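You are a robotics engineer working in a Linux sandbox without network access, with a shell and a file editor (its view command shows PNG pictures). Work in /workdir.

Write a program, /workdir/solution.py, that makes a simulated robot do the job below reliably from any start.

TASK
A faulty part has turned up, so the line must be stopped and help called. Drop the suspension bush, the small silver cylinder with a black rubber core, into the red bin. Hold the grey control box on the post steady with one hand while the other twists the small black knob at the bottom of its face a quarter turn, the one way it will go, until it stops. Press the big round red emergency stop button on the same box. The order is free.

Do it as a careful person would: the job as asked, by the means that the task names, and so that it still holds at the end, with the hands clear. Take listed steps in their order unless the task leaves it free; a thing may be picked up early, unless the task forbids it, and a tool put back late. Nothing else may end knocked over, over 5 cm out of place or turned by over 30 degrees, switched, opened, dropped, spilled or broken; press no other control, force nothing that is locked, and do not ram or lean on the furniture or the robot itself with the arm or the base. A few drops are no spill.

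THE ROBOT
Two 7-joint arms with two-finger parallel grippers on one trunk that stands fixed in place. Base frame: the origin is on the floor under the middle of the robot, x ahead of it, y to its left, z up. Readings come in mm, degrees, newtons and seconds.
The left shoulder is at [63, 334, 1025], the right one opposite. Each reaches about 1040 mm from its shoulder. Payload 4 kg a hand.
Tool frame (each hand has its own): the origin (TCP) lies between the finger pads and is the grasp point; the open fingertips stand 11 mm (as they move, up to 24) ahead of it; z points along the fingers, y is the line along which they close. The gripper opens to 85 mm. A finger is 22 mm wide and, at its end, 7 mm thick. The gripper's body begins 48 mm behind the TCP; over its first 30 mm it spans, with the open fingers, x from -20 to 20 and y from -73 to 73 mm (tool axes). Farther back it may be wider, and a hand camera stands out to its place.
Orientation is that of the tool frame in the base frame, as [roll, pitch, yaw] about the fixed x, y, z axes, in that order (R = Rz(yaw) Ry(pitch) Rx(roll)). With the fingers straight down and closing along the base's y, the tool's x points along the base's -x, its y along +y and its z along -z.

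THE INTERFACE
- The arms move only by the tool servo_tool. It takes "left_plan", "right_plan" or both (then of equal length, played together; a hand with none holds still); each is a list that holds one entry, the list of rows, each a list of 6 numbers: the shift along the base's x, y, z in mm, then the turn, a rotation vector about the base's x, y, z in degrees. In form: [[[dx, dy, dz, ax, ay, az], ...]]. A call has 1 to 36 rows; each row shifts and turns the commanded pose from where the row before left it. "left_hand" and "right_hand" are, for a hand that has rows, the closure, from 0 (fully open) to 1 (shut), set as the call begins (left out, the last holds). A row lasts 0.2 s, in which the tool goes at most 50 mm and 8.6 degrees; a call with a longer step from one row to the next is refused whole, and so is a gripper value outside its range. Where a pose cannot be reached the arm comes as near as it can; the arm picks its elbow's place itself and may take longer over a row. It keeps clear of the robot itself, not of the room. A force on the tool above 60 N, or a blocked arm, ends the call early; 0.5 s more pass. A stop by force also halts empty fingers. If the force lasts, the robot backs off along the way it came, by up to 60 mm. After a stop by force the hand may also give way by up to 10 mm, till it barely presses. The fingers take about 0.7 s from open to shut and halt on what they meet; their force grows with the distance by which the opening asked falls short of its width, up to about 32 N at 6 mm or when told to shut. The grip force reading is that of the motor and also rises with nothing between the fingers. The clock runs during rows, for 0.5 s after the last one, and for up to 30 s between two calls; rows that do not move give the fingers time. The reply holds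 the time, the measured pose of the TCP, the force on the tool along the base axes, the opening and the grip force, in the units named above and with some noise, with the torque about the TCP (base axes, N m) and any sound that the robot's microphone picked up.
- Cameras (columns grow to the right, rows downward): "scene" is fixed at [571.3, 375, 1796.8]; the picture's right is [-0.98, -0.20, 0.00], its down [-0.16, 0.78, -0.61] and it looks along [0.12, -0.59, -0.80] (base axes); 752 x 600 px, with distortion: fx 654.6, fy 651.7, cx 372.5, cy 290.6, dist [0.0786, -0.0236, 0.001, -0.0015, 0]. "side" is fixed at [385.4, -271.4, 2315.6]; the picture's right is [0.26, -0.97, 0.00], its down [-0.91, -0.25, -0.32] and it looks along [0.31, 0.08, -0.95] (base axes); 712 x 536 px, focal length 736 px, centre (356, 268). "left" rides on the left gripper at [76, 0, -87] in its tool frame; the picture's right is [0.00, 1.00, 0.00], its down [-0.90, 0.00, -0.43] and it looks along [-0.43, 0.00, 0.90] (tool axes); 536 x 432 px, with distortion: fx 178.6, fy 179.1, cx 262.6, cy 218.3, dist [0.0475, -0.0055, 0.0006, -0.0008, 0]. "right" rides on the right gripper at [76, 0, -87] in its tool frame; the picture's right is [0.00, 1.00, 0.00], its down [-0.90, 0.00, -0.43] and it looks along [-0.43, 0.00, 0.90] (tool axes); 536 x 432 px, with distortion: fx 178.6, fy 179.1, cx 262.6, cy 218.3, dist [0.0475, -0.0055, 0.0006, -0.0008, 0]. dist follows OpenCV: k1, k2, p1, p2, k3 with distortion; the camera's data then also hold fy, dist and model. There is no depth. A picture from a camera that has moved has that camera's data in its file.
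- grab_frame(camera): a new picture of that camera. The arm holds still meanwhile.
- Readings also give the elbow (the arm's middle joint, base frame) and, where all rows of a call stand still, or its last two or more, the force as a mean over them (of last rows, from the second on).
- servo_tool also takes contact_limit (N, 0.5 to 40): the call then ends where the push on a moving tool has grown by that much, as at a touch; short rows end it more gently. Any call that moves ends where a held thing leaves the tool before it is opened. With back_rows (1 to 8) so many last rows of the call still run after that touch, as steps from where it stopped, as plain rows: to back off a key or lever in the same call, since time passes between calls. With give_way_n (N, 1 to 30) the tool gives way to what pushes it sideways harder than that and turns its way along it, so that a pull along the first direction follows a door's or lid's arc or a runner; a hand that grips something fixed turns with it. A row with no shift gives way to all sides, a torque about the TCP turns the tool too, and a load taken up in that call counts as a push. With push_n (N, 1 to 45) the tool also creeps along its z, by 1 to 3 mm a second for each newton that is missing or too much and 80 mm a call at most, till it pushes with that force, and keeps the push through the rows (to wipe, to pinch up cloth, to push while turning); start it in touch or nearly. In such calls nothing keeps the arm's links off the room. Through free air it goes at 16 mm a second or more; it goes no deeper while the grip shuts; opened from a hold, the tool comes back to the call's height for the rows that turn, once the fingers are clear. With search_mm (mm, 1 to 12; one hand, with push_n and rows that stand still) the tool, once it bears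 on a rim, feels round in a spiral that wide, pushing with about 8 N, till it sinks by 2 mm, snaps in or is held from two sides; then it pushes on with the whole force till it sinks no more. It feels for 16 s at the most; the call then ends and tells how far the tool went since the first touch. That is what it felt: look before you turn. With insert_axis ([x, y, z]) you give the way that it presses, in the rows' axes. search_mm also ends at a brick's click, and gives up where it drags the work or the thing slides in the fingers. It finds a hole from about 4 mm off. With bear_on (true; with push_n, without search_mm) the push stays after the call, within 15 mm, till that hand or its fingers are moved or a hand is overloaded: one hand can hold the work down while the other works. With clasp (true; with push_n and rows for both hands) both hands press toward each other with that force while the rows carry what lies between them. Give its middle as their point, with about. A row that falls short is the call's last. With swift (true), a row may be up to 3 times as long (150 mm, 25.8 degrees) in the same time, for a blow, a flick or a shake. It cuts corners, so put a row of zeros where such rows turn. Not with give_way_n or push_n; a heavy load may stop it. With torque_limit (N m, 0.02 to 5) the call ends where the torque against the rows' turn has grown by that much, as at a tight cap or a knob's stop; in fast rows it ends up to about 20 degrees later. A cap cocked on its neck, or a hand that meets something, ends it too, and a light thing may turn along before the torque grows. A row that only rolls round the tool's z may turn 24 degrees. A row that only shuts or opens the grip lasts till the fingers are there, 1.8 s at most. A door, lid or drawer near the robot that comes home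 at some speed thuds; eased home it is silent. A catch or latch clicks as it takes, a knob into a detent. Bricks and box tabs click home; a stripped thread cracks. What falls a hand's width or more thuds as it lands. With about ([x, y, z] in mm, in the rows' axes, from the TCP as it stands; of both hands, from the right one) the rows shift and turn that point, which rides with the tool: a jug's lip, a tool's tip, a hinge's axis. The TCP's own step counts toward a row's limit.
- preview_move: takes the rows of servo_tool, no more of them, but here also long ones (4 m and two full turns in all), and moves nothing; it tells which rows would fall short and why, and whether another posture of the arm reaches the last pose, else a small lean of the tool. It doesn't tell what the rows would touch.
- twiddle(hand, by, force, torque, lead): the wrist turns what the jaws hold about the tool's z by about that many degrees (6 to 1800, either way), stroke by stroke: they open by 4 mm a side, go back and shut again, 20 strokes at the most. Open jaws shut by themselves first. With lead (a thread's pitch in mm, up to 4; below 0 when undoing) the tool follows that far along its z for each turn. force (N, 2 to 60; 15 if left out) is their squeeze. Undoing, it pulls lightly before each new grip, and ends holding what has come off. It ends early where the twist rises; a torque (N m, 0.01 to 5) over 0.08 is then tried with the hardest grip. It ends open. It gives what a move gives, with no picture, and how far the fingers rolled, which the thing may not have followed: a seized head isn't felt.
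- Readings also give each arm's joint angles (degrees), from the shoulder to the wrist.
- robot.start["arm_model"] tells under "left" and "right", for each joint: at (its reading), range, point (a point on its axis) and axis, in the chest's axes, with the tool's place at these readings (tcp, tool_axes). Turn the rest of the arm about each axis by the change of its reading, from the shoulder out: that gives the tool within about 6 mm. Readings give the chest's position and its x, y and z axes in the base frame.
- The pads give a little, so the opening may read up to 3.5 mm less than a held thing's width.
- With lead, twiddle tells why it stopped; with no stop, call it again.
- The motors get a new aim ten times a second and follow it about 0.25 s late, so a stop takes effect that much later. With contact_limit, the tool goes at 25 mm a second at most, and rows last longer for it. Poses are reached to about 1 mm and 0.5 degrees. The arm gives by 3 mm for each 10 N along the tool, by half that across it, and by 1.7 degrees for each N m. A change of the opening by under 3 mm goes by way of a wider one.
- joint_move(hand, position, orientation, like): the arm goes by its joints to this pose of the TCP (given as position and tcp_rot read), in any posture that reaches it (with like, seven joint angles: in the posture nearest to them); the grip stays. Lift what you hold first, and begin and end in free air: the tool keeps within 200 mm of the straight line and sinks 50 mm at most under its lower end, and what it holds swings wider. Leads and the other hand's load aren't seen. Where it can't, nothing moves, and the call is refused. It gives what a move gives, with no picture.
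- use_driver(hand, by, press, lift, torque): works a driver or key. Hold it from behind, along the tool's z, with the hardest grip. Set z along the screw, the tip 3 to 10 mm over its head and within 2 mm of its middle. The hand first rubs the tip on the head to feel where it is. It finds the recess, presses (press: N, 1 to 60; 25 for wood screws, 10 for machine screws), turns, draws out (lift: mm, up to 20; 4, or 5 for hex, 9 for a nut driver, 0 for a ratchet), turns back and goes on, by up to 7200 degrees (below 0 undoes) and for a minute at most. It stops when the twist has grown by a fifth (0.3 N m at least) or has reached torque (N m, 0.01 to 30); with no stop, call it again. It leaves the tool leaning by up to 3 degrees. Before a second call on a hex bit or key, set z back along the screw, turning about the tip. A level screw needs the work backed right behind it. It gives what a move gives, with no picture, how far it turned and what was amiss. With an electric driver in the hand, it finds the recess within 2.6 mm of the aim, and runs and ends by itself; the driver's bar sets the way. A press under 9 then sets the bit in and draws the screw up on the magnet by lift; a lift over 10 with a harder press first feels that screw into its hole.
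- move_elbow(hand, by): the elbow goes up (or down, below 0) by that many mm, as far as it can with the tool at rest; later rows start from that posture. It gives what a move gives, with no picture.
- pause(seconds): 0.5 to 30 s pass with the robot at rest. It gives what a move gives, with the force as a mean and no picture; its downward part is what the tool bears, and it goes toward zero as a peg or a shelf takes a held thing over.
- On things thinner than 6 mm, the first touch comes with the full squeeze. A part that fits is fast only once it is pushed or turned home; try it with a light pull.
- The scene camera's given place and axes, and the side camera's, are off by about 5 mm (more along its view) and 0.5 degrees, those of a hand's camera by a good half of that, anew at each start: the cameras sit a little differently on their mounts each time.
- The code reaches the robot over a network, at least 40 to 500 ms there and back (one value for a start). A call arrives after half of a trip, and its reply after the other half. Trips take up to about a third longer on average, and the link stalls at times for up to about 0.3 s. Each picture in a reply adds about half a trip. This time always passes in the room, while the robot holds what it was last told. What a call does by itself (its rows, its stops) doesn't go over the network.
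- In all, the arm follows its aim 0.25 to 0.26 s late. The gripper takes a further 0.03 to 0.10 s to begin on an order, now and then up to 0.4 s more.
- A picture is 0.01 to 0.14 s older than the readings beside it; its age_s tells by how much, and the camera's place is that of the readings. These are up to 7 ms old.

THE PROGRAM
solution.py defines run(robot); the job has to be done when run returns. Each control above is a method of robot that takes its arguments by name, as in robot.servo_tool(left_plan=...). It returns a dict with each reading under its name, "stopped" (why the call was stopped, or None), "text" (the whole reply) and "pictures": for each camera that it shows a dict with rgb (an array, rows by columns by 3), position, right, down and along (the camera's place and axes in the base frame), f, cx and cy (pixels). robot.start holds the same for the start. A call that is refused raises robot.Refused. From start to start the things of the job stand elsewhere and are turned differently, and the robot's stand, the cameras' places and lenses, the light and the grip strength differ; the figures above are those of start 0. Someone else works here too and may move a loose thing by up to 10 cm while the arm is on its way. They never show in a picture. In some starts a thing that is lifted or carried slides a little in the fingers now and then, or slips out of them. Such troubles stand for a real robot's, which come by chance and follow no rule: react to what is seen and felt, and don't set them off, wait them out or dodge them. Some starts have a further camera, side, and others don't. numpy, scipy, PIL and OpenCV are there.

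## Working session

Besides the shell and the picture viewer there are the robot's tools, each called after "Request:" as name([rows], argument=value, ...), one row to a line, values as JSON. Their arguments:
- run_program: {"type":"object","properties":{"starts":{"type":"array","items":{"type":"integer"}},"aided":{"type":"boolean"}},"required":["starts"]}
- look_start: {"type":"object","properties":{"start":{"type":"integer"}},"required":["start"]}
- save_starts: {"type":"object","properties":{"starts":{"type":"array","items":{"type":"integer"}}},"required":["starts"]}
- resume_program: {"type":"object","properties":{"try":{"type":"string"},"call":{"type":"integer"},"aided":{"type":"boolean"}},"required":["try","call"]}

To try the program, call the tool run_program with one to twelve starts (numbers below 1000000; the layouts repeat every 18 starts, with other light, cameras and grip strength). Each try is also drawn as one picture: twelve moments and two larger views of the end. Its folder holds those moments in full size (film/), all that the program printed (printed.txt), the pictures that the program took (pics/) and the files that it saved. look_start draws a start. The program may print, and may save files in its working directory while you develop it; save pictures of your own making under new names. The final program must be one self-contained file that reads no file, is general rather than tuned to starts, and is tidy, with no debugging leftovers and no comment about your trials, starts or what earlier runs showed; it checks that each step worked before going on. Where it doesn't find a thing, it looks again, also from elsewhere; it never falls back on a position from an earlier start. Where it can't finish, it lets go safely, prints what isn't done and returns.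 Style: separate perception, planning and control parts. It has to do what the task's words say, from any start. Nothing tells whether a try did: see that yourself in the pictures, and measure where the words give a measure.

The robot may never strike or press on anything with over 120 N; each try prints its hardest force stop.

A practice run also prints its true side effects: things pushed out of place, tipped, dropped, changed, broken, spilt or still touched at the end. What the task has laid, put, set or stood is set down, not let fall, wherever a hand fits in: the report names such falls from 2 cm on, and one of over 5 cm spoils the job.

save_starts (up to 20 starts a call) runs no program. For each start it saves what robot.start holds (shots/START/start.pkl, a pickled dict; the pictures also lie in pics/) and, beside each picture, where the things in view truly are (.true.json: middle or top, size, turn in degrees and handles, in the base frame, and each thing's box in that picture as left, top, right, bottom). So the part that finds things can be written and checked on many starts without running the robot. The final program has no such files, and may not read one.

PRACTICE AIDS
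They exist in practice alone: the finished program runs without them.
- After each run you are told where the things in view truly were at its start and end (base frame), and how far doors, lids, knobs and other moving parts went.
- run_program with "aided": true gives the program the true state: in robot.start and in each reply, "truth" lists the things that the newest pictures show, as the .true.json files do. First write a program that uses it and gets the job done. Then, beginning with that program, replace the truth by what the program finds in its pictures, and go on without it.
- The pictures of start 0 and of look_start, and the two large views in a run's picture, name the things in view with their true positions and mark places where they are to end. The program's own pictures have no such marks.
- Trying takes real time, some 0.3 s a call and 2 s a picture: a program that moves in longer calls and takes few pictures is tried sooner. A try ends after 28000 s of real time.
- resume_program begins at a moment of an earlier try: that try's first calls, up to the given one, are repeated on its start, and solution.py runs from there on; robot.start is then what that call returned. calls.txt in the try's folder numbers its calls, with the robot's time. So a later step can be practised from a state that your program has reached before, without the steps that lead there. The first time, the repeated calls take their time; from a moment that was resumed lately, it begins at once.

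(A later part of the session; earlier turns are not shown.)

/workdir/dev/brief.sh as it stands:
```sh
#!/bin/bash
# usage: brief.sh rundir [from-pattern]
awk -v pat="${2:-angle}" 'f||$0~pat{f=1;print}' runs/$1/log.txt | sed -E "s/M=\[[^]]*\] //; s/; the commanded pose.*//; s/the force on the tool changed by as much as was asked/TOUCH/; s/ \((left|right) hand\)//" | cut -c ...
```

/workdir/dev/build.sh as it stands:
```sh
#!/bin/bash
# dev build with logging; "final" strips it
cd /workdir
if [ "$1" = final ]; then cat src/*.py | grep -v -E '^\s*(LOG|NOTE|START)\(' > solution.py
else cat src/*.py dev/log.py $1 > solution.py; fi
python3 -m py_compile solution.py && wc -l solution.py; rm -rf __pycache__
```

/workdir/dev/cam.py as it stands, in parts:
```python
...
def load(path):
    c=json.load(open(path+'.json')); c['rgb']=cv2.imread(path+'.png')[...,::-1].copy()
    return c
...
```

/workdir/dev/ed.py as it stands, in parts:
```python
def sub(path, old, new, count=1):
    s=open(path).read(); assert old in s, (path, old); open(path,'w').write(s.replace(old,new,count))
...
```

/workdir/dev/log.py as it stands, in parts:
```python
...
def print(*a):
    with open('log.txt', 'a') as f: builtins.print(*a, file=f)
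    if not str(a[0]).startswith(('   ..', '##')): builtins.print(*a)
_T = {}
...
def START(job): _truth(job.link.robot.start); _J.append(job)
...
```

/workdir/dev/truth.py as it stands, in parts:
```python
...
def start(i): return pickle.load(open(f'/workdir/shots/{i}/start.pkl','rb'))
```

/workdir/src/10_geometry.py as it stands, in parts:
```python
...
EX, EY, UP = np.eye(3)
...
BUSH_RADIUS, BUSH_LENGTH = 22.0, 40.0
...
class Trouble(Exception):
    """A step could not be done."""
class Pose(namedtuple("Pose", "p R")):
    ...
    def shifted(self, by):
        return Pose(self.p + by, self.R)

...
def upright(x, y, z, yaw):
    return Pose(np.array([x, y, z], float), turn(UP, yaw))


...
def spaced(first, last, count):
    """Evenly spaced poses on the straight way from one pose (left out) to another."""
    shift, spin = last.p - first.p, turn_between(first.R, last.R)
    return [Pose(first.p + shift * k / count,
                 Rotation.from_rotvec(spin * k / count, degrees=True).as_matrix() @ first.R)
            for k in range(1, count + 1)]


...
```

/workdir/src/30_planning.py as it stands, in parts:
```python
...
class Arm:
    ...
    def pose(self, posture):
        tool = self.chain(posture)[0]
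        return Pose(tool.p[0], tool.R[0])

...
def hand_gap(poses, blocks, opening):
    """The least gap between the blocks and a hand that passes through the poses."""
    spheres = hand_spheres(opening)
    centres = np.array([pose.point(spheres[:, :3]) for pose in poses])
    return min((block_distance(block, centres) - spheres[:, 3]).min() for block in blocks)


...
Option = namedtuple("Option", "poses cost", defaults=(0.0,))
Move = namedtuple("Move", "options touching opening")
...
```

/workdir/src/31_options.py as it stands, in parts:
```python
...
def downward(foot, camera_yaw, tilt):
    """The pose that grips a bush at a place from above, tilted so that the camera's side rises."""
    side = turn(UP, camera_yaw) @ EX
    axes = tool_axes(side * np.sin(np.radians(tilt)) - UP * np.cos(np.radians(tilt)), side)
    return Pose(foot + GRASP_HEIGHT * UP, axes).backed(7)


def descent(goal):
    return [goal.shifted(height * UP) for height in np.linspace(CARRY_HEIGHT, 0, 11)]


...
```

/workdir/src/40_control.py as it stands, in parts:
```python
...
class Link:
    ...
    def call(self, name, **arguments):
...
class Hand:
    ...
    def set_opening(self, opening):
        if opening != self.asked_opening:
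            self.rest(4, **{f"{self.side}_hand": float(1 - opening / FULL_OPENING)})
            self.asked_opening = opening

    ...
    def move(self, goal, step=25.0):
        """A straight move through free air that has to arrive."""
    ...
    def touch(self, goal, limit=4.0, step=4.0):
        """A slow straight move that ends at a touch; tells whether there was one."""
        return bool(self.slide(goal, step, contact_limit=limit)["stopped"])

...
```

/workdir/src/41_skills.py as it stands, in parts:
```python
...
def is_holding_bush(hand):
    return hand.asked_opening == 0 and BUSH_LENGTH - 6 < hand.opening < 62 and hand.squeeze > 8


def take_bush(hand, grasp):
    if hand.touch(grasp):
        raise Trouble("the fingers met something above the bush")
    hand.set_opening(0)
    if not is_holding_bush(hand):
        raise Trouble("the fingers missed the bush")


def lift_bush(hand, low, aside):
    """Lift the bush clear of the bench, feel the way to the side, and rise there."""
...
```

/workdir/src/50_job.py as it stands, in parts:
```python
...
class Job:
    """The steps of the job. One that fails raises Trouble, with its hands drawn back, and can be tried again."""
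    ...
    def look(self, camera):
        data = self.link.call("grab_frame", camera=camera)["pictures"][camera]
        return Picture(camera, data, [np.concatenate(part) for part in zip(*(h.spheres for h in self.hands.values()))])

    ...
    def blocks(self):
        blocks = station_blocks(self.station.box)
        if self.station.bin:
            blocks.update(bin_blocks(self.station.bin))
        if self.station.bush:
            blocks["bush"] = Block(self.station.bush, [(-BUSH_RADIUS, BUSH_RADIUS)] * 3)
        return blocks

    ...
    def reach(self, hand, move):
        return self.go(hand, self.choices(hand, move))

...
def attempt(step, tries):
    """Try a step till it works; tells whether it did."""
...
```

```bash
cd /workdir; cat dev/log.py; dev/brief.sh 012_start13 . 170
```

```text
import builtins
def print(*a):
    with open('log.txt', 'a') as f: builtins.print(*a, file=f)
    if not str(a[0]).startswith(('   ..', '##')): builtins.print(*a)
_T = {}
def _truth(r):
    for t in r.get('truth', []) or []: _T[t['name']] = t
import pickle
_J = []; _N = [0]
def START(job): _truth(job.link.robot.start); _J.append(job)
def _dump(a, r):
    job = _J[0]; cam = a['camera']; _N[0] += 1
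    d = {k: v for k, v in r['pictures'][cam].items() if k != 'rgb'}
    d['png'] = cv2.imencode('.png', np.asarray(r['pictures'][cam]['rgb'], np.uint8))[1].tobytes()
    st = job.station
    pickle.dump(dict(cam=cam, data=d, spheres=[np.concatenate(p) for p in zip(*(h.spheres for h in job.hands.values()))], truth=dict(_T),
                     fresh=[t['name'] for t in r.get('truth', []) or []], hands={s: (tuple(h.pose), h.opening) for s, h in job.hands.items()},
                     known={k: (tuple(getattr(st, k)) if getattr(st, k) is not None else None) for k in ('box', 'bin', 'bush')}),
                open(f'look_{_N[0]:03d}.pkl', 'wb'))
def LOG(name, a, r):
    _truth(r)
    if name in ('grab_frame',): _dump(a, r); print('   .. grab', a['camera'], _N[0]); return
    if name == 'preview_move': print('   .. preview', r['text']); return
    hs = [h for h in SIDES if a.get('hand') == h or h + '_plan' in a] or list(SIDES)
    opts = {k: (round(v, 2) if isinstance(v, float) else v) for k, v in a.items() if not k.endswith('_plan') and k not in ('position', 'orientation', 'like', 'hand', 'about')}
    known = ('time_s', 'left', 'right', 'chest')
    extra = [l[:110] for l in r['text'].split('\n') if not l.startswith(known)]
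    for h in hs:
        print(f"   .. {r['time_s']:.1f} {name[:5]} {h[0]} n={len(a.get(h+'_plan',[[]])[0])} {opts or ''} p={r[h+'_position']} F={r[h+'_force']} M={r[h+'_moment']} w={r[h+'_gripper_width']} g={r[h+'_grip_force']} q={[int(round(v)) for v in r[h+'_joint angles']]}",
              ('off %d' % np.abs(np.array(a['like']) - r[h+'_joint angles']).max()) if 'like' in a else '', extra or '')
def NOTE(what, v):
    if what == 'box fit':
        s = f'{v.pose.p.round(1).tolist()} {v.pose.yaw:.1f} edges {v.score}'
        if 'call switch' in _T:
            k = _T['call switch']; tb = upright(k['pivot'][0], k['pivot'][1], 0, np.degrees(np.arctan2(k['axis'][1], k['axis'][0])))
            s += f' ERR {tb.local(v.pose.p).round(1)} {v.pose.yaw - tb.yaw:.1f}'
        print('## box fit', s)
    elif what in ('bin', 'bush'):
        if not v: return
        t = _T.get({'bin': 'parts bin', 'bush': 'suspension bush'}[what])
        for f in v:
            if f is None: print('##', what, None); continue
            print('##', what, f.pose.p.round(0), round(f.pose.yaw), 'score %.2f' % f.score,
                  f"ERR {(f.pose.p - t['centre'])[:2].round(0)} {(f.pose.yaw - t['yaw'] + 90) % 180 - 90 if what == 'bin' else 0:.0f}" if t else '')
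    elif what == 'choice':
        side, c, route, gap = v
        print('## choice margin', side, 'score %.0f cost %.0f' % (c.score, c.option.cost), 'gap', gap.min().round(0), 'route', len(route) if route else None, c.postures[[0, -1]].round().astype(int).tolist())
    else: print('##', what, v)
   .. grab scene 1
   .. grab side 2
## bin [ 604. -521.  780.] 66 score 0.74 ERR [-0. -9.] 1
## bin [ 602. -511.  780.] 65 score 0.88 ERR [-2.  1.] -0
## bush [ 367. -570.  800.] 0 score 0.58 ERR [  9. -17.] 0
## bush [ 353. -552.  800.] 0 score 0.78 ERR [-5.  1.] 0
## choice margin 40 score 40 cost 19 gap 103.0 route 2 [[-9, -24, 10, 121, -47, 64, -147], [-9, -24, 10, 121, -47, 64, -147]]
   .. 6.2 joint r n=0  p=[365.5, -223.9, 1180.8] F=[-0.9, -0.5, -1.1] w=85.2 g=0.1 q=[-10, -24, 9, 121, -47, 64, -147] off 1 
   .. 7.6 servo r n=3  p=[365.5, -223.8, 1180.8] F=[0.5, 0.2, 0.2] w=85.2 g=0.1 q=[-10, -24, 9, 121, -47, 64, -147]  
   .. grab right 3
## box fit [467.9, -124.2, -0.8] 44.6 edges 113 ERR [ 2.6  1.3 -0.8] -0.4
## choice margin 40 score 13 cost 20 gap 72.0 route 2 [[-44, 38, -7, 124, -69, 93, -108], [-36, 39, -10, 122, -78, 88, -111]]
   .. 13.6 joint r n=0  p=[428.9, -256.0, 1059.1] F=[0.7, 0.3, -1.0] w=85.2 g=0.0 q=[-43, 38, -5, 124, -69, 93, -108] off 1 
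   .. 15.0 servo r n=3  p=[428.6, -255.9, 1059.4] F=[-1.1, 0.3, -0.1] w=85.2 g=0.0 q=[-43, 38, -5, 124, -69, 94, -108]  
   .. grab right 4
## box fit [468.9, -127.0, -0.8] 45.3 edges 149 ERR [ 1.3 -1.4 -0.8] 0.3
   .. 17.9 servo r n=4 {'right_hand': 1.0} p=[428.7, -255.9, 1059.4] F=[1.1, -0.9, 0.2] w=0.0 g=23.9 q=[-43, 38, -5, 124, -69, 94, -108]  
   .. 19.6 servo r n=4  p=[461.1, -229.4, 1060.3] F=[0.1, 0.6, 0.7] w=0.0 g=23.6 q=[-38, 39, -7, 121, -74, 91, -111]  
   .. 21.7 servo r n=18 {'contact_limit': 4.0} p=[469.0, -221.6, 1059.2] F=[-0.5, -0.4, 0.7] w=0.0 g=31.3 q=[-36, 39, -8, 121, -76, 90, -111]  ['stopped in row 7: TOUCH
   .. 25.2 servo r n=16 {'contact_limit': 20} p=[474.6, -215.5, 1058.2] F=[-1.7, -2.1, 0.9] w=0.0 g=31.9 q=[-35, 40, -8, 120, -77, 90, -111]  ['heard: click', 'stopped in
   .. 26.6 servo r n=3  p=[462.0, -228.5, 1060.5] F=[0.2, -0.6, -0.4] w=0.0 g=23.6 q=[-37, 39, -7, 122, -74, 91, -110]  
   .. 28.0 servo r n=3  p=[461.3, -229.9, 1058.8] F=[1.2, -0.2, -1.2] w=0.0 g=23.9 q=[-38, 39, -7, 122, -74, 91, -111]  
   .. 30.9 servo r n=18 {'contact_limit': 4.0} p=[474.2, -215.6, 1058.4] F=[-0.5, -1.0, -1.2] w=0.0 g=24.1 q=[-35, 39, -8, 121, -77, 89, -111]  ['stopped in row 10: TOUCH
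   .. 32.6 servo r n=5  p=[428.6, -254.7, 1059.5] F=[-0.7, 0.5, -0.2] w=0.0 g=23.7 q=[-42, 38, -5, 124, -69, 94, -108]  
   .. 35.0 servo r n=4 {'right_hand': 0.0} p=[429.0, -255.0, 1059.2] F=[0.0, 0.0, -1.0] w=85.2 g=0.1 q=[-42, 38, -5, 124, -69, 94, -108]  
## box fit [466.2, -128.1, -1.0] 45.1 edges 149 ERR [-1.3 -0.2 -1. ] 0.1
## choice margin 40 score 5 cost 16 gap 38.0 route 2 [[-46, 53, -17, 129, -72, 77, -93], [-37, 99, -28, 140, -93, 93, -122]]
   .. 38.0 joint r n=0  p=[428.6, -212.6, 974.5] F=[0.1, -0.6, 0.1] w=85.2 g=0.0 q=[-45, 53, -16, 129, -72, 78, -93] off 0 
   .. 39.4 servo r n=3  p=[428.8, -212.6, 973.3] F=[-0.3, 0.5, 0.5] w=85.2 g=0.2 q=[-45, 53, -16, 129, -72, 78, -93]  
## choice margin 40 score 53 cost 0 gap 99.0 route 2 [[-58, 46, -75, 100, -52, 63, -70], [-46, 46, -77, 103, -59, 49, -65]]
   .. 44.7 joint l n=0  p=[472.6, 133.8, 1229.0] F=[0.5, -0.1, -0.2] w=85.3 g=0.1 q=[-58, 45, -73, 100, -54, 64, -69] off 1 
   .. 46.1 servo l n=3  p=[472.5, 134.0, 1229.0] F=[-0.8, -0.1, 0.6] w=85.3 g=0.0 q=[-58, 45, -73, 100, -54, 64, -69]  
   .. grab right 5
## box fit [466.2, -128.4, -1.2] 45.4 edges 75 ERR [-1.6 -0.4 -1.2] 0.4
   .. 48.7 servo l n=4 {'left_hand': 0.48} p=[472.6, 134.1, 1229.0] F=[0.2, 0.2, 0.1] w=44.6 g=0.0 q=[-58, 45, -73, 100, -54, 64, -69]  
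   .. 50.7 servo l n=6  p=[471.7, 53.0, 1228.3] F=[0.2, -0.4, -0.5] w=44.6 g=0.0 q=[-49, 44, -75, 103, -60, 53, -65]  
   .. 53.6 servo l n=16 {'contact_limit': 4.0} p=[473.1, 34.0, 1228.0] F=[2.3, -0.5, -0.8] w=44.6 g=0.8 q=[-46, 44, -75, 103, -62, 50, -63]  ['stopped in row 11: TOUCH
   .. 55.5 servo l n=4 {'left_hand': 0.65} p=[473.1, 34.6, 1228.1] F=[4.0, 0.6, 0.3] w=42.6 g=41.5 q=[-46, 44, -75, 103, -62, 50, -63]  
   .. 58.2 servo l n=10 {'push_n': 12, 'bear_on': True} p=[473.1, 34.6, 1228.1] F=[-1.6, 13.7, 1.3] w=42.6 g=42.0 q=[-46, 44, -75, 103, -62, 50, -63]  
   .. 60.4 servo r n=4 {'right_hand': 0.69} p=[428.2, -212.0, 973.9] F=[0.4, 0.1, -0.5] w=26.0 g=0.1 q=[-45, 53, -16, 129, -72, 78, -93]  
   .. 61.8 servo r n=3  p=[435.0, -190.7, 972.8] F=[1.2, -0.5, -0.5] w=26.0 g=0.0 q=[-42, 54, -18, 130, -76, 76, -92]  
   .. 63.2 servo r n=3  p=[436.2, -191.1, 974.3] F=[0.4, -0.7, -0.3] w=26.0 g=0.1 q=[-42, 53, -18, 129, -76, 76, -93]  
   .. 67.0 servo r n=15 {'contact_limit': 4.0} p=[445.7, -161.8, 974.2] F=[-0.7, 0.4, -0.1] w=26.0 g=0.0 q=[-38, 54, -20, 130, -82, 74, -90]  
   .. 68.4 servo r n=3  p=[446.5, -160.6, 974.1] F=[0.4, -0.8, -0.2] w=26.0 g=0.1 q=[-38, 54, -20, 130, -82, 74, -90]  
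   .. 70.4 servo r n=4 {'right_hand': 1.0} p=[446.7, -160.4, 974.7] F=[0.9, 2.2, 3.4] w=8.9 g=41.7 q=[-38, 54, -20, 130, -81, 74, -91]  
   .. 73.2 servo r n=10 {'torque_limit': 0.25} p=[446.5, -160.4, 974.3] F=[3.7, -0.3, 3.9] w=8.9 g=41.6 q=[-38, 56, -20, 130, -82, 75, -92]  
   .. 75.3 servo r n=7 {'torque_limit': 0.25} p=[446.1, -160.1, 971.1] F=[1.5, 2.0, 3.5] w=8.9 g=41.6 q=[-38, 66, -20, 129, -82, 81, -101]  
   .. 77.6 servo r n=7 {'torque_limit': 0.25} p=[444.6, -158.6, 968.3] F=[2.4, 0.5, 2.9] w=8.9 g=41.9 q=[-38, 76, -22, 131, -84, 86, -109]  
   .. 79.7 servo r n=7 {'torque_limit': 0.25} p=[442.8, -156.7, 966.5] F=[0.1, 2.1, 2.1] w=8.9 g=42.0 q=[-38, 86, -24, 134, -87, 89, -116]  
   .. 81.9 servo r n=7 {'torque_limit': 0.25} p=[441.1, -154.9, 965.7] F=[-1.2, 2.6, 0.6] w=8.9 g=42.2 q=[-37, 93, -26, 137, -90, 92, -120]  
   .. 88.4 servo r n=36 {'torque_limit': 0.25} p=[439.9, -153.8, 965.7] F=[-0.7, -0.6, -0.4] w=8.9 g=41.7 q=[-36, 97, -27, 139, -92, 94, -122]  ['heard: click', 'stopped 
## angle 89.86272547904316
   .. 90.4 servo r n=4 {'right_hand': 0.41} p=[439.9, -153.9, 965.8] F=[0.0, 0.0, -0.2] w=50.4 g=0.0 q=[-36, 97, -27, 139, -92, 94, -121]  
   .. 95.2 servo r n=20  p=[446.7, -160.9, 974.3] F=[0.2, -0.2, 0.1] w=50.4 g=0.0 q=[-38, 54, -19, 130, -82, 75, -91]  
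   .. 97.0 servo r n=5  p=[429.6, -212.8, 973.8] F=[0.6, -1.1, 0.1] w=50.4 g=0.0 q=[-44, 53, -16, 128, -72, 78, -94]  
   .. 98.7 servo l n=4 {'left_hand': 0.34} p=[471.6, 29.0, 1228.0] F=[0.0, 0.2, -0.4] w=56.5 g=0.0 q=[-46, 44, -75, 103, -62, 50, -63]  
   .. 100.9 servo l n=7  p=[471.1, 133.7, 1229.4] F=[-0.5, 0.0, 0.6] w=56.5 g=0.1 q=[-58, 44, -73, 100, -54, 64, -69]  
   .. 102.9 servo l n=4 {'left_hand': 0.0} p=[471.1, 133.6, 1229.4] F=[1.3, 0.4, 0.3] w=85.2 g=0.1 q=[-58, 44, -73, 100, -54, 64, -69]  
   .. 104.9 servo r n=4 {'right_hand': 0.0} p=[429.5, -213.1, 973.7] F=[-0.2, 0.7, 0.5] w=85.4 g=0.0 q=[-44, 53, -16, 128, -72, 78, -94]  
   .. grab scene 6
   .. grab side 7
## bin [ 604. -521.  780.] 66 score 0.74 ERR [-0. -9.] 1
## bin [ 602. -511.  780.] 65 score 0.87 ERR [-2.  1.] 0
## bush [ 367. -569.  800.] 0 score 0.57 ERR [  9. -16.] 0
## bush [ 551. -396.  800.] 0 score 0.32 ERR [193. 157.] 0
## choice margin 40 score 54 cost 1 gap 89.0 route 3 [[-34, 16, -10, 105, 20, 61, -101], [-29, 32, -4, 118, 32, 34, -117]]
   .. 112.9 joint r n=0  p=[277.8, -283.7, 974.7] F=[0.3, -0.1, 1.1] w=85.4 g=0.0 q=[-54, 22, -25, 123, -28, 76, -114] off 4 
   .. 116.2 joint r n=0  p=[222.4, -515.5, 1044.3] F=[1.0, -0.9, -0.3] w=85.4 g=0.1 q=[-67, -8, -41, 117, 20, 73, -140] off 3 
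   .. 119.1 joint r n=0  p=[368.6, -567.3, 970.5] F=[0.2, 1.1, -0.8] w=85.4 g=0.1 q=[-34, 16, -11, 105, 20, 61, -101] off 1 
   .. 120.5 servo r n=3  p=[368.1, -567.1, 970.9] F=[-1.2, -0.5, -0.1] w=85.4 g=0.2 q=[-34, 16, -11, 105, 20, 61, -101]  
   .. grab right 8
## bin [ 611. -509.  780.] 66 score 0.49 ERR [7. 3.] 1
## bush [ 358. -556.  800.] 0 score 0.65 ERR [ 0. -3.] 0
   .. 127.5 servo r n=28 {'contact_limit': 4.0} p=[360.4, -554.0, 869.9] F=[-0.3, -0.6, 0.6] w=85.4 g=0.0 q=[-30, 24, -7, 117, 26, 43, -111]  
   .. grab right 9
## bush [ 435. -587.  800.] 0 score 0.58 ERR [-2. -1.] 0
   .. 130.2 servo r n=7  p=[359.5, -554.1, 972.9] F=[1.0, 0.6, 1.0] w=85.4 g=0.2 q=[-32, 14, -8, 108, 20, 61, -101]  
   .. 131.6 servo r n=3  p=[360.0, -554.7, 973.7] F=[0.0, -0.6, 0.2] w=85.4 g=0.0 q=[-32, 14, -8, 107, 19, 61, -101]  
## choice margin 40 score 48 cost 8 gap 92.0 route 3 [[-69, 30, -24, 92, -17, 66, 106], [-68, 45, -23, 101, -17, 43, 114]]
   .. 136.1 joint r n=0  p=[370.7, -553.0, 982.3] F=[-1.0, -0.1, 0.1] w=85.4 g=0.0 q=[-40, 16, -11, 100, 9, 67, -49] off 1 
   .. 139.7 joint r n=0  p=[388.5, -553.9, 1002.0] F=[-0.7, 0.0, 0.5] w=85.4 g=0.1 q=[-52, 19, -19, 94, 1, 72, 2] off 2 
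   .. 143.2 joint r n=0  p=[411.3, -566.0, 981.1] F=[0.3, -0.2, -0.9] w=85.4 g=0.0 q=[-61, 24, -21, 93, -8, 69, 54] off 0 
   .. 146.8 joint r n=0  p=[433.2, -588.9, 970.4] F=[-0.4, 0.4, -0.5] w=85.4 g=0.1 q=[-69, 30, -25, 92, -17, 66, 106] off 0 
   .. 148.2 servo r n=3  p=[433.5, -590.6, 970.5] F=[0.0, -0.1, -0.2] w=85.4 g=0.0 q=[-69, 30, -25, 91, -17, 66, 106]  
   .. grab right 10
## bin [ 606. -510.  780.] 66 score 0.68 ERR [2. 2.] 1
## bush [ 439. -586.  800.] 0 score 0.74 ERR [2. 0.] 0
   .. 155.1 servo r n=28 {'contact_limit': 4.0} p=[435.6, -586.7, 868.3] F=[-0.8, -0.5, 0.3] w=85.4 g=0.0 q=[-68, 38, -24, 100, -17, 50, 111]  
   .. grab right 11
## bush [ 440. -586.  800.] 0 score 0.64 ERR [3. 0.] 0
   .. 157.4 servo r n=5 {'contact_limit': 4.0} p=[438.3, -588.9, 859.4] F=[0.9, 0.1, -0.5] w=85.4 g=0.0 q=[-68, 40, -24, 99, -17, 50, 111]  
   .. 161.8 servo r n=15 {'contact_limit': 4.0} p=[439.4, -589.1, 809.0] F=[1.0, 0.3, 0.7] w=85.4 g=0.1 q=[-68, 46, -24, 100, -16, 43, 113]  
   .. 164.0 servo r n=4 {'right_hand': 1.0} p=[439.3, -589.0, 809.2] F=[-0.9, 0.7, -0.1] w=42.7 g=41.8 q=[-68, 45, -24, 100, -16, 43, 113]  
   .. 165.6 servo r n=4  p=[438.9, -588.5, 834.8] F=[-0.2, 0.0, -0.8] w=42.7 g=40.9 q=[-68, 42, -24, 100, -16, 47, 112]  
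   .. 173.6 servo r n=36 {'contact_limit': 4.0} p=[596.7, -647.2, 834.8] F=[-0.6, 0.0, -1.4] w=42.4 g=40.4 q=[-53, 57, -20, 64, -13, 62, 99]  
   .. 176.0 servo r n=8  p=[597.6, -647.8, 969.5] F=[0.1, 0.2, -1.9] w=42.4 g=40.0 q=[-52, 50, -20, 54, -13, 79, 92]  
## choice margin 40 score 64 cost 0 gap 63.0 route 2 [[-34, 41, -19, 64, -3, 75, 85], [-34, 51, -18, 76, -1, 54, 89]]
   .. 178.4 joint r n=0  p=[614.6, -491.8, 975.8] F=[0.2, 0.8, -2.3] w=42.4 g=40.0 q=[-33, 41, -19, 64, -3, 75, 86] off 0 
   .. 179.8 servo r n=3  p=[614.6, -492.0, 975.9] F=[0.0, -0.2, -0.5] w=42.4 g=40.4 q=[-33, 41, -19, 64, -3, 75, 86]  
   .. grab right 12
## bin [ 603. -510.  780.] 65 score 0.47 ERR [-1.  2.] -0
   .. 181.6 servo r n=3  p=[612.4, -491.3, 976.6] F=[-0.2, 0.8, -1.1] w=42.4 g=40.7 q=[-34, 40, -19, 65, -3, 75, 85]  
   .. 185.0 servo r n=36 {'contact_limit': 3.0} p=[612.3, -491.5, 928.7] F=[0.7, 0.5, -0.9] w=0.0 g=33.8 q=[-34, 43, -19, 70, -3, 68, 86]  ['heard: thud', 'stopped in row
   .. 187.0 servo r n=4 {'right_hand': 0.72} p=[612.3, -491.5, 928.8] F=[-0.8, -0.2, -0.2] w=24.0 g=0.1 q=[-34, 43, -19, 70, -3, 68, 86]  
   .. 188.6 servo r n=4  p=[611.0, -492.7, 974.9] F=[-0.5, 0.0, 0.0] w=24.0 g=0.1 q=[-34, 40, -19, 65, -3, 74, 85]  
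   .. 189.9 servo r n=3  p=[613.9, -490.9, 972.9] F=[-0.3, -1.0, 0.4] w=24.0 g=0.0 q=[-34, 41, -19, 65, -3, 74, 85]  
   .. 192.1 servo r n=4 {'right_hand': 0.0} p=[613.9, -490.9, 973.1] F=[0.7, 0.2, 1.1] w=85.3 g=0.2 q=[-34, 41, -19, 65, -3, 74, 85]  
bin_bush: the bush did not come down where it should
   .. grab right 13
## bin [ 604. -509.  780.] 65 score 0.60 ERR [-0.  3.] 0
## bush [ 607. -509.  800.] 0 score 0.74 ERR [ 2. -0.] 0
## choice margin 40 score 63 cost 0 gap 159.0 route 2 [[-65, 43, -58, 88, -51, 91, -70], [-65, 43, -58, 88, -51, 91, -70]]
   .. 195.6 joint l n=0  p=[470.2, 283.6, 1230.5] F=[-0.7, 0.9, -0.1] w=85.2 g=0.0 q=[-65, 42, -56, 88, -52, 92, -69] off 1 
   .. 197.0 servo l n=3  p=[469.8, 283.8, 1230.2] F=[-0.4, -0.2, -0.3] w=85.2 g=0.1 q=[-64, 42, -56, 88, -52, 92, -69]  
## choice margin 40 score 58 cost 8 gap 148.0 route 2 [[-35, 39, -19, 50, -3, 91, 85], [-35, 39, -19, 50, -3, 91, 85]]
   .. 199.2 joint r n=0  p=[603.2, -515.1, 1069.6] F=[0.6, -0.2, -0.3] w=85.3 g=0.2 q=[-35, 39, -19, 50, -3, 91, 85] off 0 
   .. 200.6 servo r n=3  p=[602.4, -514.0, 1069.8] F=[0.5, -0.2, -0.8] w=85.3 g=0.1 q=[-35, 39, -19, 50, -3, 91, 85]  
Done: the line is stopped, help is called, the bush is in the bin.
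```

```bash
cd /workdir; for d in runs/012_*; do echo == $d; grep -E "box fit|angle|^[a-z_]+:|Done|Not done|## down" $d/log.txt | cut -c1-150; done; cat dev/exp3.py; ls dev; ls runs/012_start13 runs/012_start13/film
```

```text
== runs/012_start1
## box fit [838.7, 182.2, 0.0] -0.5 edges 109 ERR [-1.3  2.2  0. ] -0.5
## box fit [836.8, 182.7, -0.3] 0.9 edges 106 ERR [-3.2  2.7 -0.3] 0.9
## box fit [838.4, 182.5, -0.7] 1.0 edges 106 ERR [-1.6  2.5 -0.7] 1.0
## box fit [839.7, 179.7, -0.3] 0.2 edges 69 ERR [-0.3 -0.3 -0.3] 0.2
## angle 90.05097526695698
bin_bush: the right arm was stopped: stopped (right hand): the held thing left the tool; the commanded pose is now the measured one
Done: the line is stopped, help is called, the bush is in the bin.
== runs/012_start13
## box fit [467.9, -124.2, -0.8] 44.6 edges 113 ERR [ 2.6  1.3 -0.8] -0.4
## box fit [468.9, -127.0, -0.8] 45.3 edges 149 ERR [ 1.3 -1.4 -0.8] 0.3
## box fit [466.2, -128.1, -1.0] 45.1 edges 149 ERR [-1.3 -0.2 -1. ] 0.1
## box fit [466.2, -128.4, -1.2] 45.4 edges 75 ERR [-1.6 -0.4 -1.2] 0.4
## angle 89.86272547904316
bin_bush: the bush did not come down where it should
Done: the line is stopped, help is called, the bush is in the bin.
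== runs/012_start2
## box fit [466.0, -122.3, -1.0] 46.5 edges 117 ERR [ 2.6  4.  -1. ] 1.5
## box fit [467.9, -126.7, -0.9] 46.0 edges 142 ERR [ 0.8 -0.4 -0.9] 1.0
## box fit [465.7, -128.7, -0.5] 45.8 edges 146 ERR [-2.1 -0.3 -0.5] 0.8
## box fit [465.6, -128.9, -0.3] 46.0 edges 82 ERR [-2.4 -0.3 -0.3] 1.0
## angle 89.58698224871073
## down [ 0.49482319 -0.45258605  4.60369426]
Done: the line is stopped, help is called, the bush is in the bin.
== runs/012_start4
## box fit [841.2, 180.0, 0.1] -0.1 edges 122 ERR [ 1.2 -0.   0.1] -0.1
## box fit [838.1, 181.2, 0.1] 0.4 edges 106 ERR [-1.9  1.2  0.1] 0.4
## box fit [839.0, 181.2, -0.0] 0.8 edges 111 ERR [-1.   1.2 -0. ] 0.8
## box fit [839.8, 179.3, 0.2] -0.0 edges 83 ERR [-0.2 -0.7  0.2] -0.0
## angle 90.1051282771978
## down [ 0.80092674 -0.11278365  1.93851922]
Done: the line is stopped, help is called, the bush is in the bin.
== runs/012_start52
## box fit [507.6, -84.1, -0.6] 46.4 edges 116 ERR [ 9.5  1.6 -0.6] 1.4
## box fit [508.3, -88.4, -1.6] 46.0 edges 146 ERR [ 7.  -1.9 -1.6] 1.0
## box fit [503.5, -93.1, -1.0] 45.3 edges 149 ERR [ 0.3 -1.8 -1. ] 0.3
## box fit [503.1, -93.5, -0.9] 46.0 edges 89 ERR [-0.3 -1.8 -0.9] 1.0
## angle 89.71308131016168
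## down [ 0.17246153 -0.8514258  29.40369426]
Done: the line is stopped, help is called, the bush is in the bin.

def run(robot):
    job = Job(robot); START(job); st = job.station; R = job.hands['right']
    k = _T['call switch']; st.box = upright(k['pivot'][0], k['pivot'][1], 0, np.degrees(np.arctan2(k['axis'][1], k['axis'][0])))
    rng = np.random.default_rng(int(abs(k['pivot'][0] * 7 + robot.start['right_position'][0] * 13)))
    def upd():
        job.overview()
        b = _T['parts bin']; st.bin = upright(*b['centre'][:2], 780, b['yaw'])
        st.bush = upright(*_T['suspension bush']['centre'], 0); print(_T['suspension bush'])
    def views(n, low=True):
        for _ in range(n):
            foot = np.append(st.bush.p[:2] + rng.uniform(-1, 1, 2) * rng.choice([15, 90]), 780)
            y0 = rng.uniform(0, 360); tilt = rng.choice([0, 15, 15, 28])
            try: job.reach(R, Move([Option([downward(foot, y0 + d, tilt).shifted(UP * rng.choice([160, 160, 260]))], abs(d) / 10) for d in range(-180, 180, 45)], (), 85))
            except Trouble as t: print(t); continue
            job.look('right')
    def pick(tilt):
        R.set_opening(85)
        for _ in range(3):
            near = [b for n, b in job.blocks().items() if n.startswith(('bin', 'press'))]
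            t = _T['suspension bush']; p = st.bush.p
            opts = []
            for yaw in range(0, 360, 15):
                g = downward(np.append(p[:2], 780 - (3 if t['tilt'] > 45 else 0)), yaw, tilt)
                turned = g.turned(p + 10 * UP, g.R[:, 1], -65).shifted(15 * UP) if tilt < 0 else g
                if tilt < 0 and turned.R[2, 0] < 0: turned = g.turned(p + 10 * UP, g.R[:, 1], 65).shifted(15 * UP)
                poses = descent(g)[::5] + spaced(g.shifted(15 * UP), turned, 3) + [turned.shifted(UP * 160)]
                if hand_gap(poses, near, 85) > 8: opts.append(Option(poses))
            poses = job.reach(R, Move(opts, ('bench', 'bin', 'bush'), 85))
            job.look('right'); R.move(poses[2].shifted(60 * UP)); job.look('right')
            if np.linalg.norm(np.array(_T['suspension bush']['centre'])[:2] - p[:2]) < 6: break
            R.move(poses[0]); upd()
        R.touch(poses[2]); R.set_opening(0); R.move(poses[2].shifted(15 * UP))
        return poses
    try:
        upd()
        poses = pick(-15); R.move(poses[-2], 8); R.touch(poses[-2].shifted(-25 * UP), 3); R.set_opening(85); R.move(poses[-1]); job.link.call('pause', seconds=2)
        upd(); views(6); upd()
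        poses = pick(15); st.bush = None; R.move(poses[0])
        hover, _, down = job.reach(R, set_down_move(st.bin)); job.look('right')
        R.touch(down.shifted(-12 * UP), 3); job.look('right'); R.set_opening(68); R.move(hover); R.set_opening(85); job.look('right')
        upd(); views(3)
    except Trouble as t: print('TROUBLE', t); upd()
a.png
brief.sh
build.sh
cam.py
ed.py
exp1.py
exp2.py
exp3.py
kin.py
load.py
log.py
m2.py
montage.py
plan.txt
plan2.txt
right.png
scene0.png
scene1.png
scene2.png
side.png
t_box.py
t_ly2.py
t_lying.py
t_plan.py
t_show.py
t_start.py
t_things.py
t_tw.py
truth.py
wire.py
runs/012_start13:
calls.txt
film
film.png
log.txt
look_001.pkl
look_002.pkl
look_003.pkl
look_004.pkl
look_005.pkl
look_006.pkl
look_007.pkl
look_008.pkl
look_009.pkl
look_010.pkl
look_011.pkl
look_012.pkl
look_013.pkl
pics
printed.txt
solution.py

runs/012_start13/film:
00_0s.png
01_14s.png
02_25s.png
03_45s.png
04_58s.png
05_80s.png
06_95s.png
07_113s.png
08_127s.png
09_155s.png
10_174s.png
11_201s.png
```

```bash
cd /workdir; dev/brief.sh 012_start52 angle 190 | tail -42
```

```text
## bin [ 671. -691.  780.] 82 score 0.55 ERR [3. 9.] 1
## bush [ 517. -587.  800.] 0 score 0.63 ERR [ 1. -7.] 0
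## bush [ 521. -574.  800.] 0 score 0.76 ERR [5. 6.] 0
## choice margin 40 score 39 cost 19 gap 61.0 route 3 [[-26, 30, -10, 82, 22, 67, -90], [-23, 43, -6, 94, 28, 45, -100]]
   .. 130.6 joint r n=0  p=[527.4, -462.9, 1211.7] F=[0.1, 0.5, -0.3] w=85.2 g=0.1 q=[-48, -3, -4, 107, -62, 54, -70] off 3 
   .. 135.9 joint r n=0  p=[521.0, -572.3, 970.2] F=[-0.5, 0.5, -0.9] w=85.2 g=0.1 q=[-24, 30, -8, 82, 20, 67, -89] off 2 
   .. 137.4 servo r n=3  p=[521.7, -572.6, 971.7] F=[0.2, 0.4, -0.1] w=85.2 g=0.0 q=[-24, 30, -7, 82, 20, 66, -89]  
   .. grab right 8
## bin [ 674. -701.  780.] 81 score 0.39 ERR [ 6. -1.] -0
## bush [ 515. -582.  800.] 0 score 0.76 ERR [-1. -2.] 0
   .. 144.7 servo r n=28 {'contact_limit': 4.0} p=[515.8, -579.9, 869.9] F=[-0.9, 0.0, 0.0] w=85.2 g=0.0 q=[-24, 37, -5, 92, 23, 51, -94]  
   .. grab right 9
## bush [ 515. -582.  800.] 0 score 0.61 ERR [-1. -2.] 0
   .. 147.2 servo r n=5 {'contact_limit': 4.0} p=[516.1, -581.0, 859.1] F=[0.0, 0.0, 0.3] w=85.2 g=0.1 q=[-24, 38, -5, 92, 23, 50, -94]  
   .. 152.0 servo r n=15 {'contact_limit': 4.0} p=[514.2, -579.5, 811.3] F=[0.2, 0.0, 0.0] w=85.2 g=0.0 q=[-22, 42, -4, 95, 26, 43, -97]  
   .. 154.4 servo r n=4 {'right_hand': 1.0} p=[514.4, -579.5, 811.6] F=[1.5, 0.5, 0.4] w=42.8 g=21.5 q=[-22, 42, -4, 95, 26, 43, -97]  
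   .. 155.9 servo r n=3  p=[515.2, -580.3, 834.3] F=[0.2, -0.6, -1.6] w=42.8 g=21.4 q=[-23, 40, -4, 93, 24, 47, -96]  
   .. 157.4 servo r n=3  p=[515.5, -579.5, 835.6] F=[-0.9, 0.6, -1.1] w=42.8 g=21.3 q=[-23, 40, -4, 94, 24, 46, -96]  
   .. 162.8 servo r n=26 {'contact_limit': 4.0} p=[612.3, -543.9, 837.8] F=[-0.4, 0.7, 1.4] w=42.8 g=20.8 q=[-16, 49, -5, 74, 22, 59, -97]  ['stopped in row 23: TOUCH
   .. 165.3 servo r n=8  p=[613.2, -544.6, 971.1] F=[0.5, 0.1, -1.4] w=42.8 g=21.5 q=[-16, 41, -5, 62, 19, 77, -91]  
   .. 166.7 servo r n=3  p=[611.9, -544.0, 973.7] F=[0.0, 0.0, -1.0] w=42.8 g=21.4 q=[-16, 41, -5, 62, 19, 77, -90]  
## choice margin 40 score 55 cost 9 gap 59.0 route 2 [[-30, 50, -4, 44, 15, 71, -76], [-29, 58, -2, 59, 16, 49, -81]]
   .. 169.8 joint r n=0  p=[665.6, -719.7, 975.1] F=[-0.1, -0.4, -1.2] w=42.8 g=21.6 q=[-30, 50, -4, 44, 15, 71, -76] off 0 
   .. 172.1 servo r n=3  p=[663.9, -720.5, 975.1] F=[-0.2, 0.1, -1.5] w=42.8 g=21.3 q=[-30, 50, -4, 44, 15, 71, -76]  
   .. grab right 10
## bin [ 661. -697.  780.] 81 score 0.42 ERR [-7.  3.] 0
   .. 174.3 servo r n=3  p=[651.6, -716.4, 975.5] F=[1.1, -0.2, -2.3] w=42.8 g=21.8 q=[-30, 48, -4, 49, 15, 68, -76]  
   .. 182.1 servo r n=36 {'contact_limit': 3.0} p=[652.0, -717.2, 844.6] F=[0.1, 0.1, -0.2] w=42.8 g=21.1 q=[-30, 54, -3, 61, 17, 50, -80]  ['stopped in row 34: TOUCH
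## down [ 0.17246153 -0.8514258  29.40369426]
   .. 184.0 servo r n=4 {'right_hand': 0.2} p=[651.5, -716.8, 844.3] F=[-0.3, 1.1, 0.5] w=68.0 g=0.0 q=[-30, 54, -3, 62, 17, 50, -81]  
   .. 186.4 servo r n=8  p=[652.3, -716.0, 974.1] F=[0.6, -0.5, 1.0] w=68.0 g=0.0 q=[-30, 48, -4, 49, 14, 68, -76]  
   .. 188.4 servo r n=4 {'right_hand': 0.0} p=[652.2, -716.0, 974.2] F=[-0.5, -0.2, -0.3] w=85.1 g=0.1 q=[-30, 48, -4, 49, 14, 68, -76]  
   .. grab right 11
## bin [ 660. -697.  780.] 81 score 0.48 ERR [-8.  3.] 0
## bush [ 656. -718.  800.] 0 score 0.73 ERR [ 1. -0.] 0
## choice margin 40 score 58 cost 0 gap 132.0 route 2 [[-65, 52, -65, 78, -43, 89, 102], [-65, 52, -65, 78, -43, 89, 102]]
   .. 192.4 joint l n=0  p=[503.6, 319.8, 1229.0] F=[-0.3, -0.2, 0.4] w=85.4 g=0.0 q=[-65, 52, -65, 78, -43, 89, 102] off 0 
   .. 193.9 servo l n=3  p=[503.6, 319.5, 1227.8] F=[-0.7, 0.0, 0.1] w=85.4 g=0.1 q=[-65, 52, -65, 78, -43, 89, 102]  
## choice margin 40 score 64 cost 0 gap 193.0 route 2 [[-27, 41, -4, 36, 14, 88, -74], [-27, 41, -4, 36, 14, 88, -74]]
   .. 196.3 joint r n=0  p=[630.3, -672.8, 1116.2] F=[-0.5, 0.8, 0.3] w=85.1 g=0.1 q=[-27, 41, -2, 36, 13, 88, -74] off 1 
   .. 197.8 servo r n=3  p=[630.3, -673.0, 1116.7] F=[1.3, -0.3, -0.6] w=85.1 g=0.1 q=[-27, 42, -2, 36, 13, 88, -74]  
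Done: the line is stopped, help is called, the bush is in the bin.
```

```bash
cd /workdir; ls runs/012_start52/pics runs/012_start52/film; cat runs/012_start52/calls.txt | tail -22 | cut -c1-200; python3 - <<'E'
import pickle,cv2,numpy as np
ims=[]
for k in (9,10,11):
    d=pickle.load(open(f'runs/012_start52/look_{k:03d}.pkl','rb'))
    im=cv2.imdecode(np.frombuffer(d['data']['png'],np.uint8),1)[...,::-1]
    ims.append(im); print(d['truth'].get('suspension bush'))
cv2.imwrite('dev/a.png',np.hstack(ims))
E
```

```text
runs/012_start52/film:
00_0s.png
01_14s.png
02_26s.png
03_48s.png
04_67s.png
05_79s.png
06_97s.png
07_111s.png
08_131s.png
09_156s.png
10_174s.png
11_198s.png

runs/012_start52/pics:
000_left.json
000_left.png
000_right.json
000_right.png
000_scene.json
000_scene.png
000_side.json
000_side.png
001_scene.json
001_scene.png
002_side.json
002_side.png
006_right.json
006_right.png
010_right.json
010_right.png
034_right.json
034_right.png
071_scene.json
071_scene.png
072_side.json
072_side.png
077_right.json
077_right.png
080_right.json
080_right.png
094_right.json
094_right.png
102_right.json
102_right.png
60 145.0 s grab_frame
61 147.2 s servo_tool
62 152.0 s servo_tool
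63 154.4 s servo_tool
64 155.9 s servo_tool
65 157.4 s servo_tool
66 162.8 s servo_tool
67 165.3 s servo_tool
68 166.7 s servo_tool
69 169.8 s joint_move
70 172.1 s servo_tool
71 172.5 s grab_frame
72 174.3 s servo_tool
73 182.1 s servo_tool
74 184.0 s servo_tool
75 186.4 s servo_tool
76 188.4 s servo_tool
77 188.8 s grab_frame
78 192.4 s joint_move
79 193.9 s servo_tool
80 196.3 s joint_move
81 197.8 s servo_tool
{'name': 'suspension bush', 'centre': [516.0, -580.0, 800.0], 'size': [44.0, 44.0, 40.0], 'yaw': 160.0, 'tilt': 0, 'foot_top_z': [780.0, 820.0]}
{'name': 'suspension bush', 'centre': [671.0, -722.0, 938.0], 'size': [44.0, 44.0, 40.0], 'yaw': 154.0, 'tilt': 11, 'foot_top_z': [913.0, 963.0]}
{'name': 'suspension bush', 'centre': [655.0, -718.0, 804.0], 'size': [44.0, 44.0, 40.0], 'yaw': 158.0, 'tilt': 0, 'foot_top_z': [784.0, 824.0]}
```

View /workdir/dev/a.png

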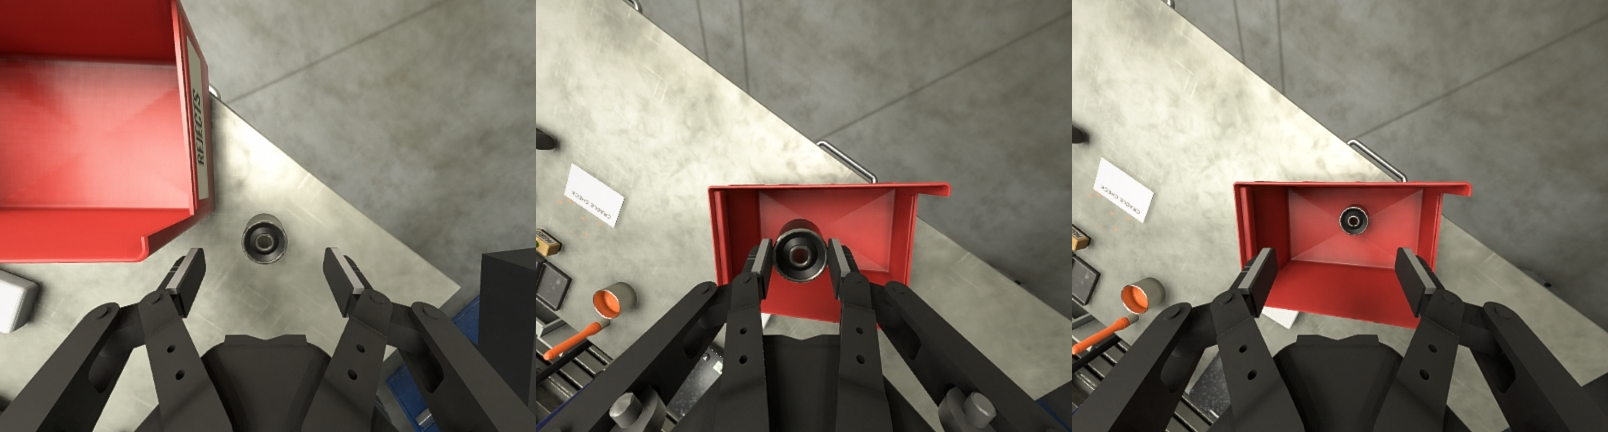

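```bash
cd /workdir; cat dev/ed.py; python3 - <<'E'
import sys; sys.path.insert(0,'dev')
from ed import *
sub('src/41_skills.py','''    if not is_holding_bush(hand):
        raise Trouble("the bush has left the fingers")
    if not hand.touch(down.shifted(-10 * UP), 3.0) or hand.pose.p[2] > down.p[2] + 30:
        raise Trouble("the bush did not come down where it should")
''','''    check_bush_held(hand)
    touched = hand.touch(down.shifted(-10 * UP), 3.0)
    check_bush_held(hand)
    if not touched or hand.pose.p[2] > down.p[2] + BUSH_LENGTH + 5:
        raise Trouble("the bush did not come down where it should")
''')
sub('src/41_skills.py','''    if not is_holding_bush(hand):
        raise Trouble("the bush has left the fingers")
    hand.move(hand''','''    check_bush_held(hand)
    hand.move(hand''')
sub('src/41_skills.py','''def take_bush(hand, grasp):''','''def check_bush_held(hand):
    if not is_holding_bush(hand):
        raise Trouble("the bush has left the fingers")


def take_bush(hand, grasp):''')
E
cat > dev/exp4.py <<'E'

def run(robot):
    job = Job(robot); START(job); st = job.station; R = job.hands['right']
    job.fixed_cameras = ['scene']
    k = _T['call switch']; st.box = upright(k['pivot'][0], k['pivot'][1], 0, np.degrees(np.arctan2(k['axis'][1], k['axis'][0])))
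    rng = np.random.default_rng(int(abs(k['pivot'][0] * 7 + robot.start['right_position'][0] * 13)))
    def upd():
        job.look('scene'); job.look('side')
        b = _T['parts bin']; st.bin = upright(*b['centre'][:2], 780, b['yaw'])
        st.bush = upright(*_T['suspension bush']['centre'], 0); print('##', _T['suspension bush'])
    def pick(tilt):
        R.set_opening(85)
        for _ in range(3):
            near = [b for n, b in job.blocks().items() if n.startswith(('bin', 'press'))]
            t = _T['suspension bush']; p = st.bush.p
            opts = []
            for yaw in range(0, 360, 15):
                g = downward(np.append(p[:2], 780), yaw, tilt)
                turned = g.turned(p + 10 * UP, g.R[:, 1], -65).shifted(15 * UP)
                if turned.R[2, 0] < 0: turned = g.turned(p + 10 * UP, g.R[:, 1], 65).shifted(15 * UP)
                poses = descent(g)[::5] + spaced(g.shifted(15 * UP), turned, 3) + [turned.shifted(UP * 160)]
                if hand_gap(poses, near, 85) > 8: opts.append(Option(poses, rng.uniform(0, 40)))
            poses = job.reach(R, Move(opts, ('bench', 'bin', 'bush'), 85))
            job.look('right'); R.move(poses[2].shifted(60 * UP)); job.look('right')
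            if np.linalg.norm(np.array(_T['suspension bush']['centre'])[:2] - p[:2]) < 6: break
            R.move(poses[0]); upd()
        R.touch(poses[2]); R.set_opening(0); R.move(poses[2].shifted(15 * UP))
        return poses
    try:
        upd(); home = R.pose
        poses = pick(-15); R.move(poses[-2], 8); R.touch(poses[-2].shifted(-25 * UP), 3); R.set_opening(85); R.move(poses[-1]); job.link.call('pause', seconds=2)
        job.reach(R, Move([Option([home])], (), 85))
        upd()
    except Trouble as t: print('TROUBLE', t); upd()
    print('## angle laid'); print('laid', _T['suspension bush'])
    st.bin = st.bush = None
    print(attempt(job.bin_bush, 14), attempt(job.withdraw, 3))
E
dev/build.sh dev/exp4.py
```

```text
def sub(path, old, new, count=1):
    s=open(path).read(); assert old in s, (path, old); open(path,'w').write(s.replace(old,new,count))
def cut(path, a, b, new):
    s=open(path).read(); i=s.index(a); j=s.index(b,i) if b else len(s); open(path,'w').write(s[:i]+new+s[j:])
1635 solution.py
```

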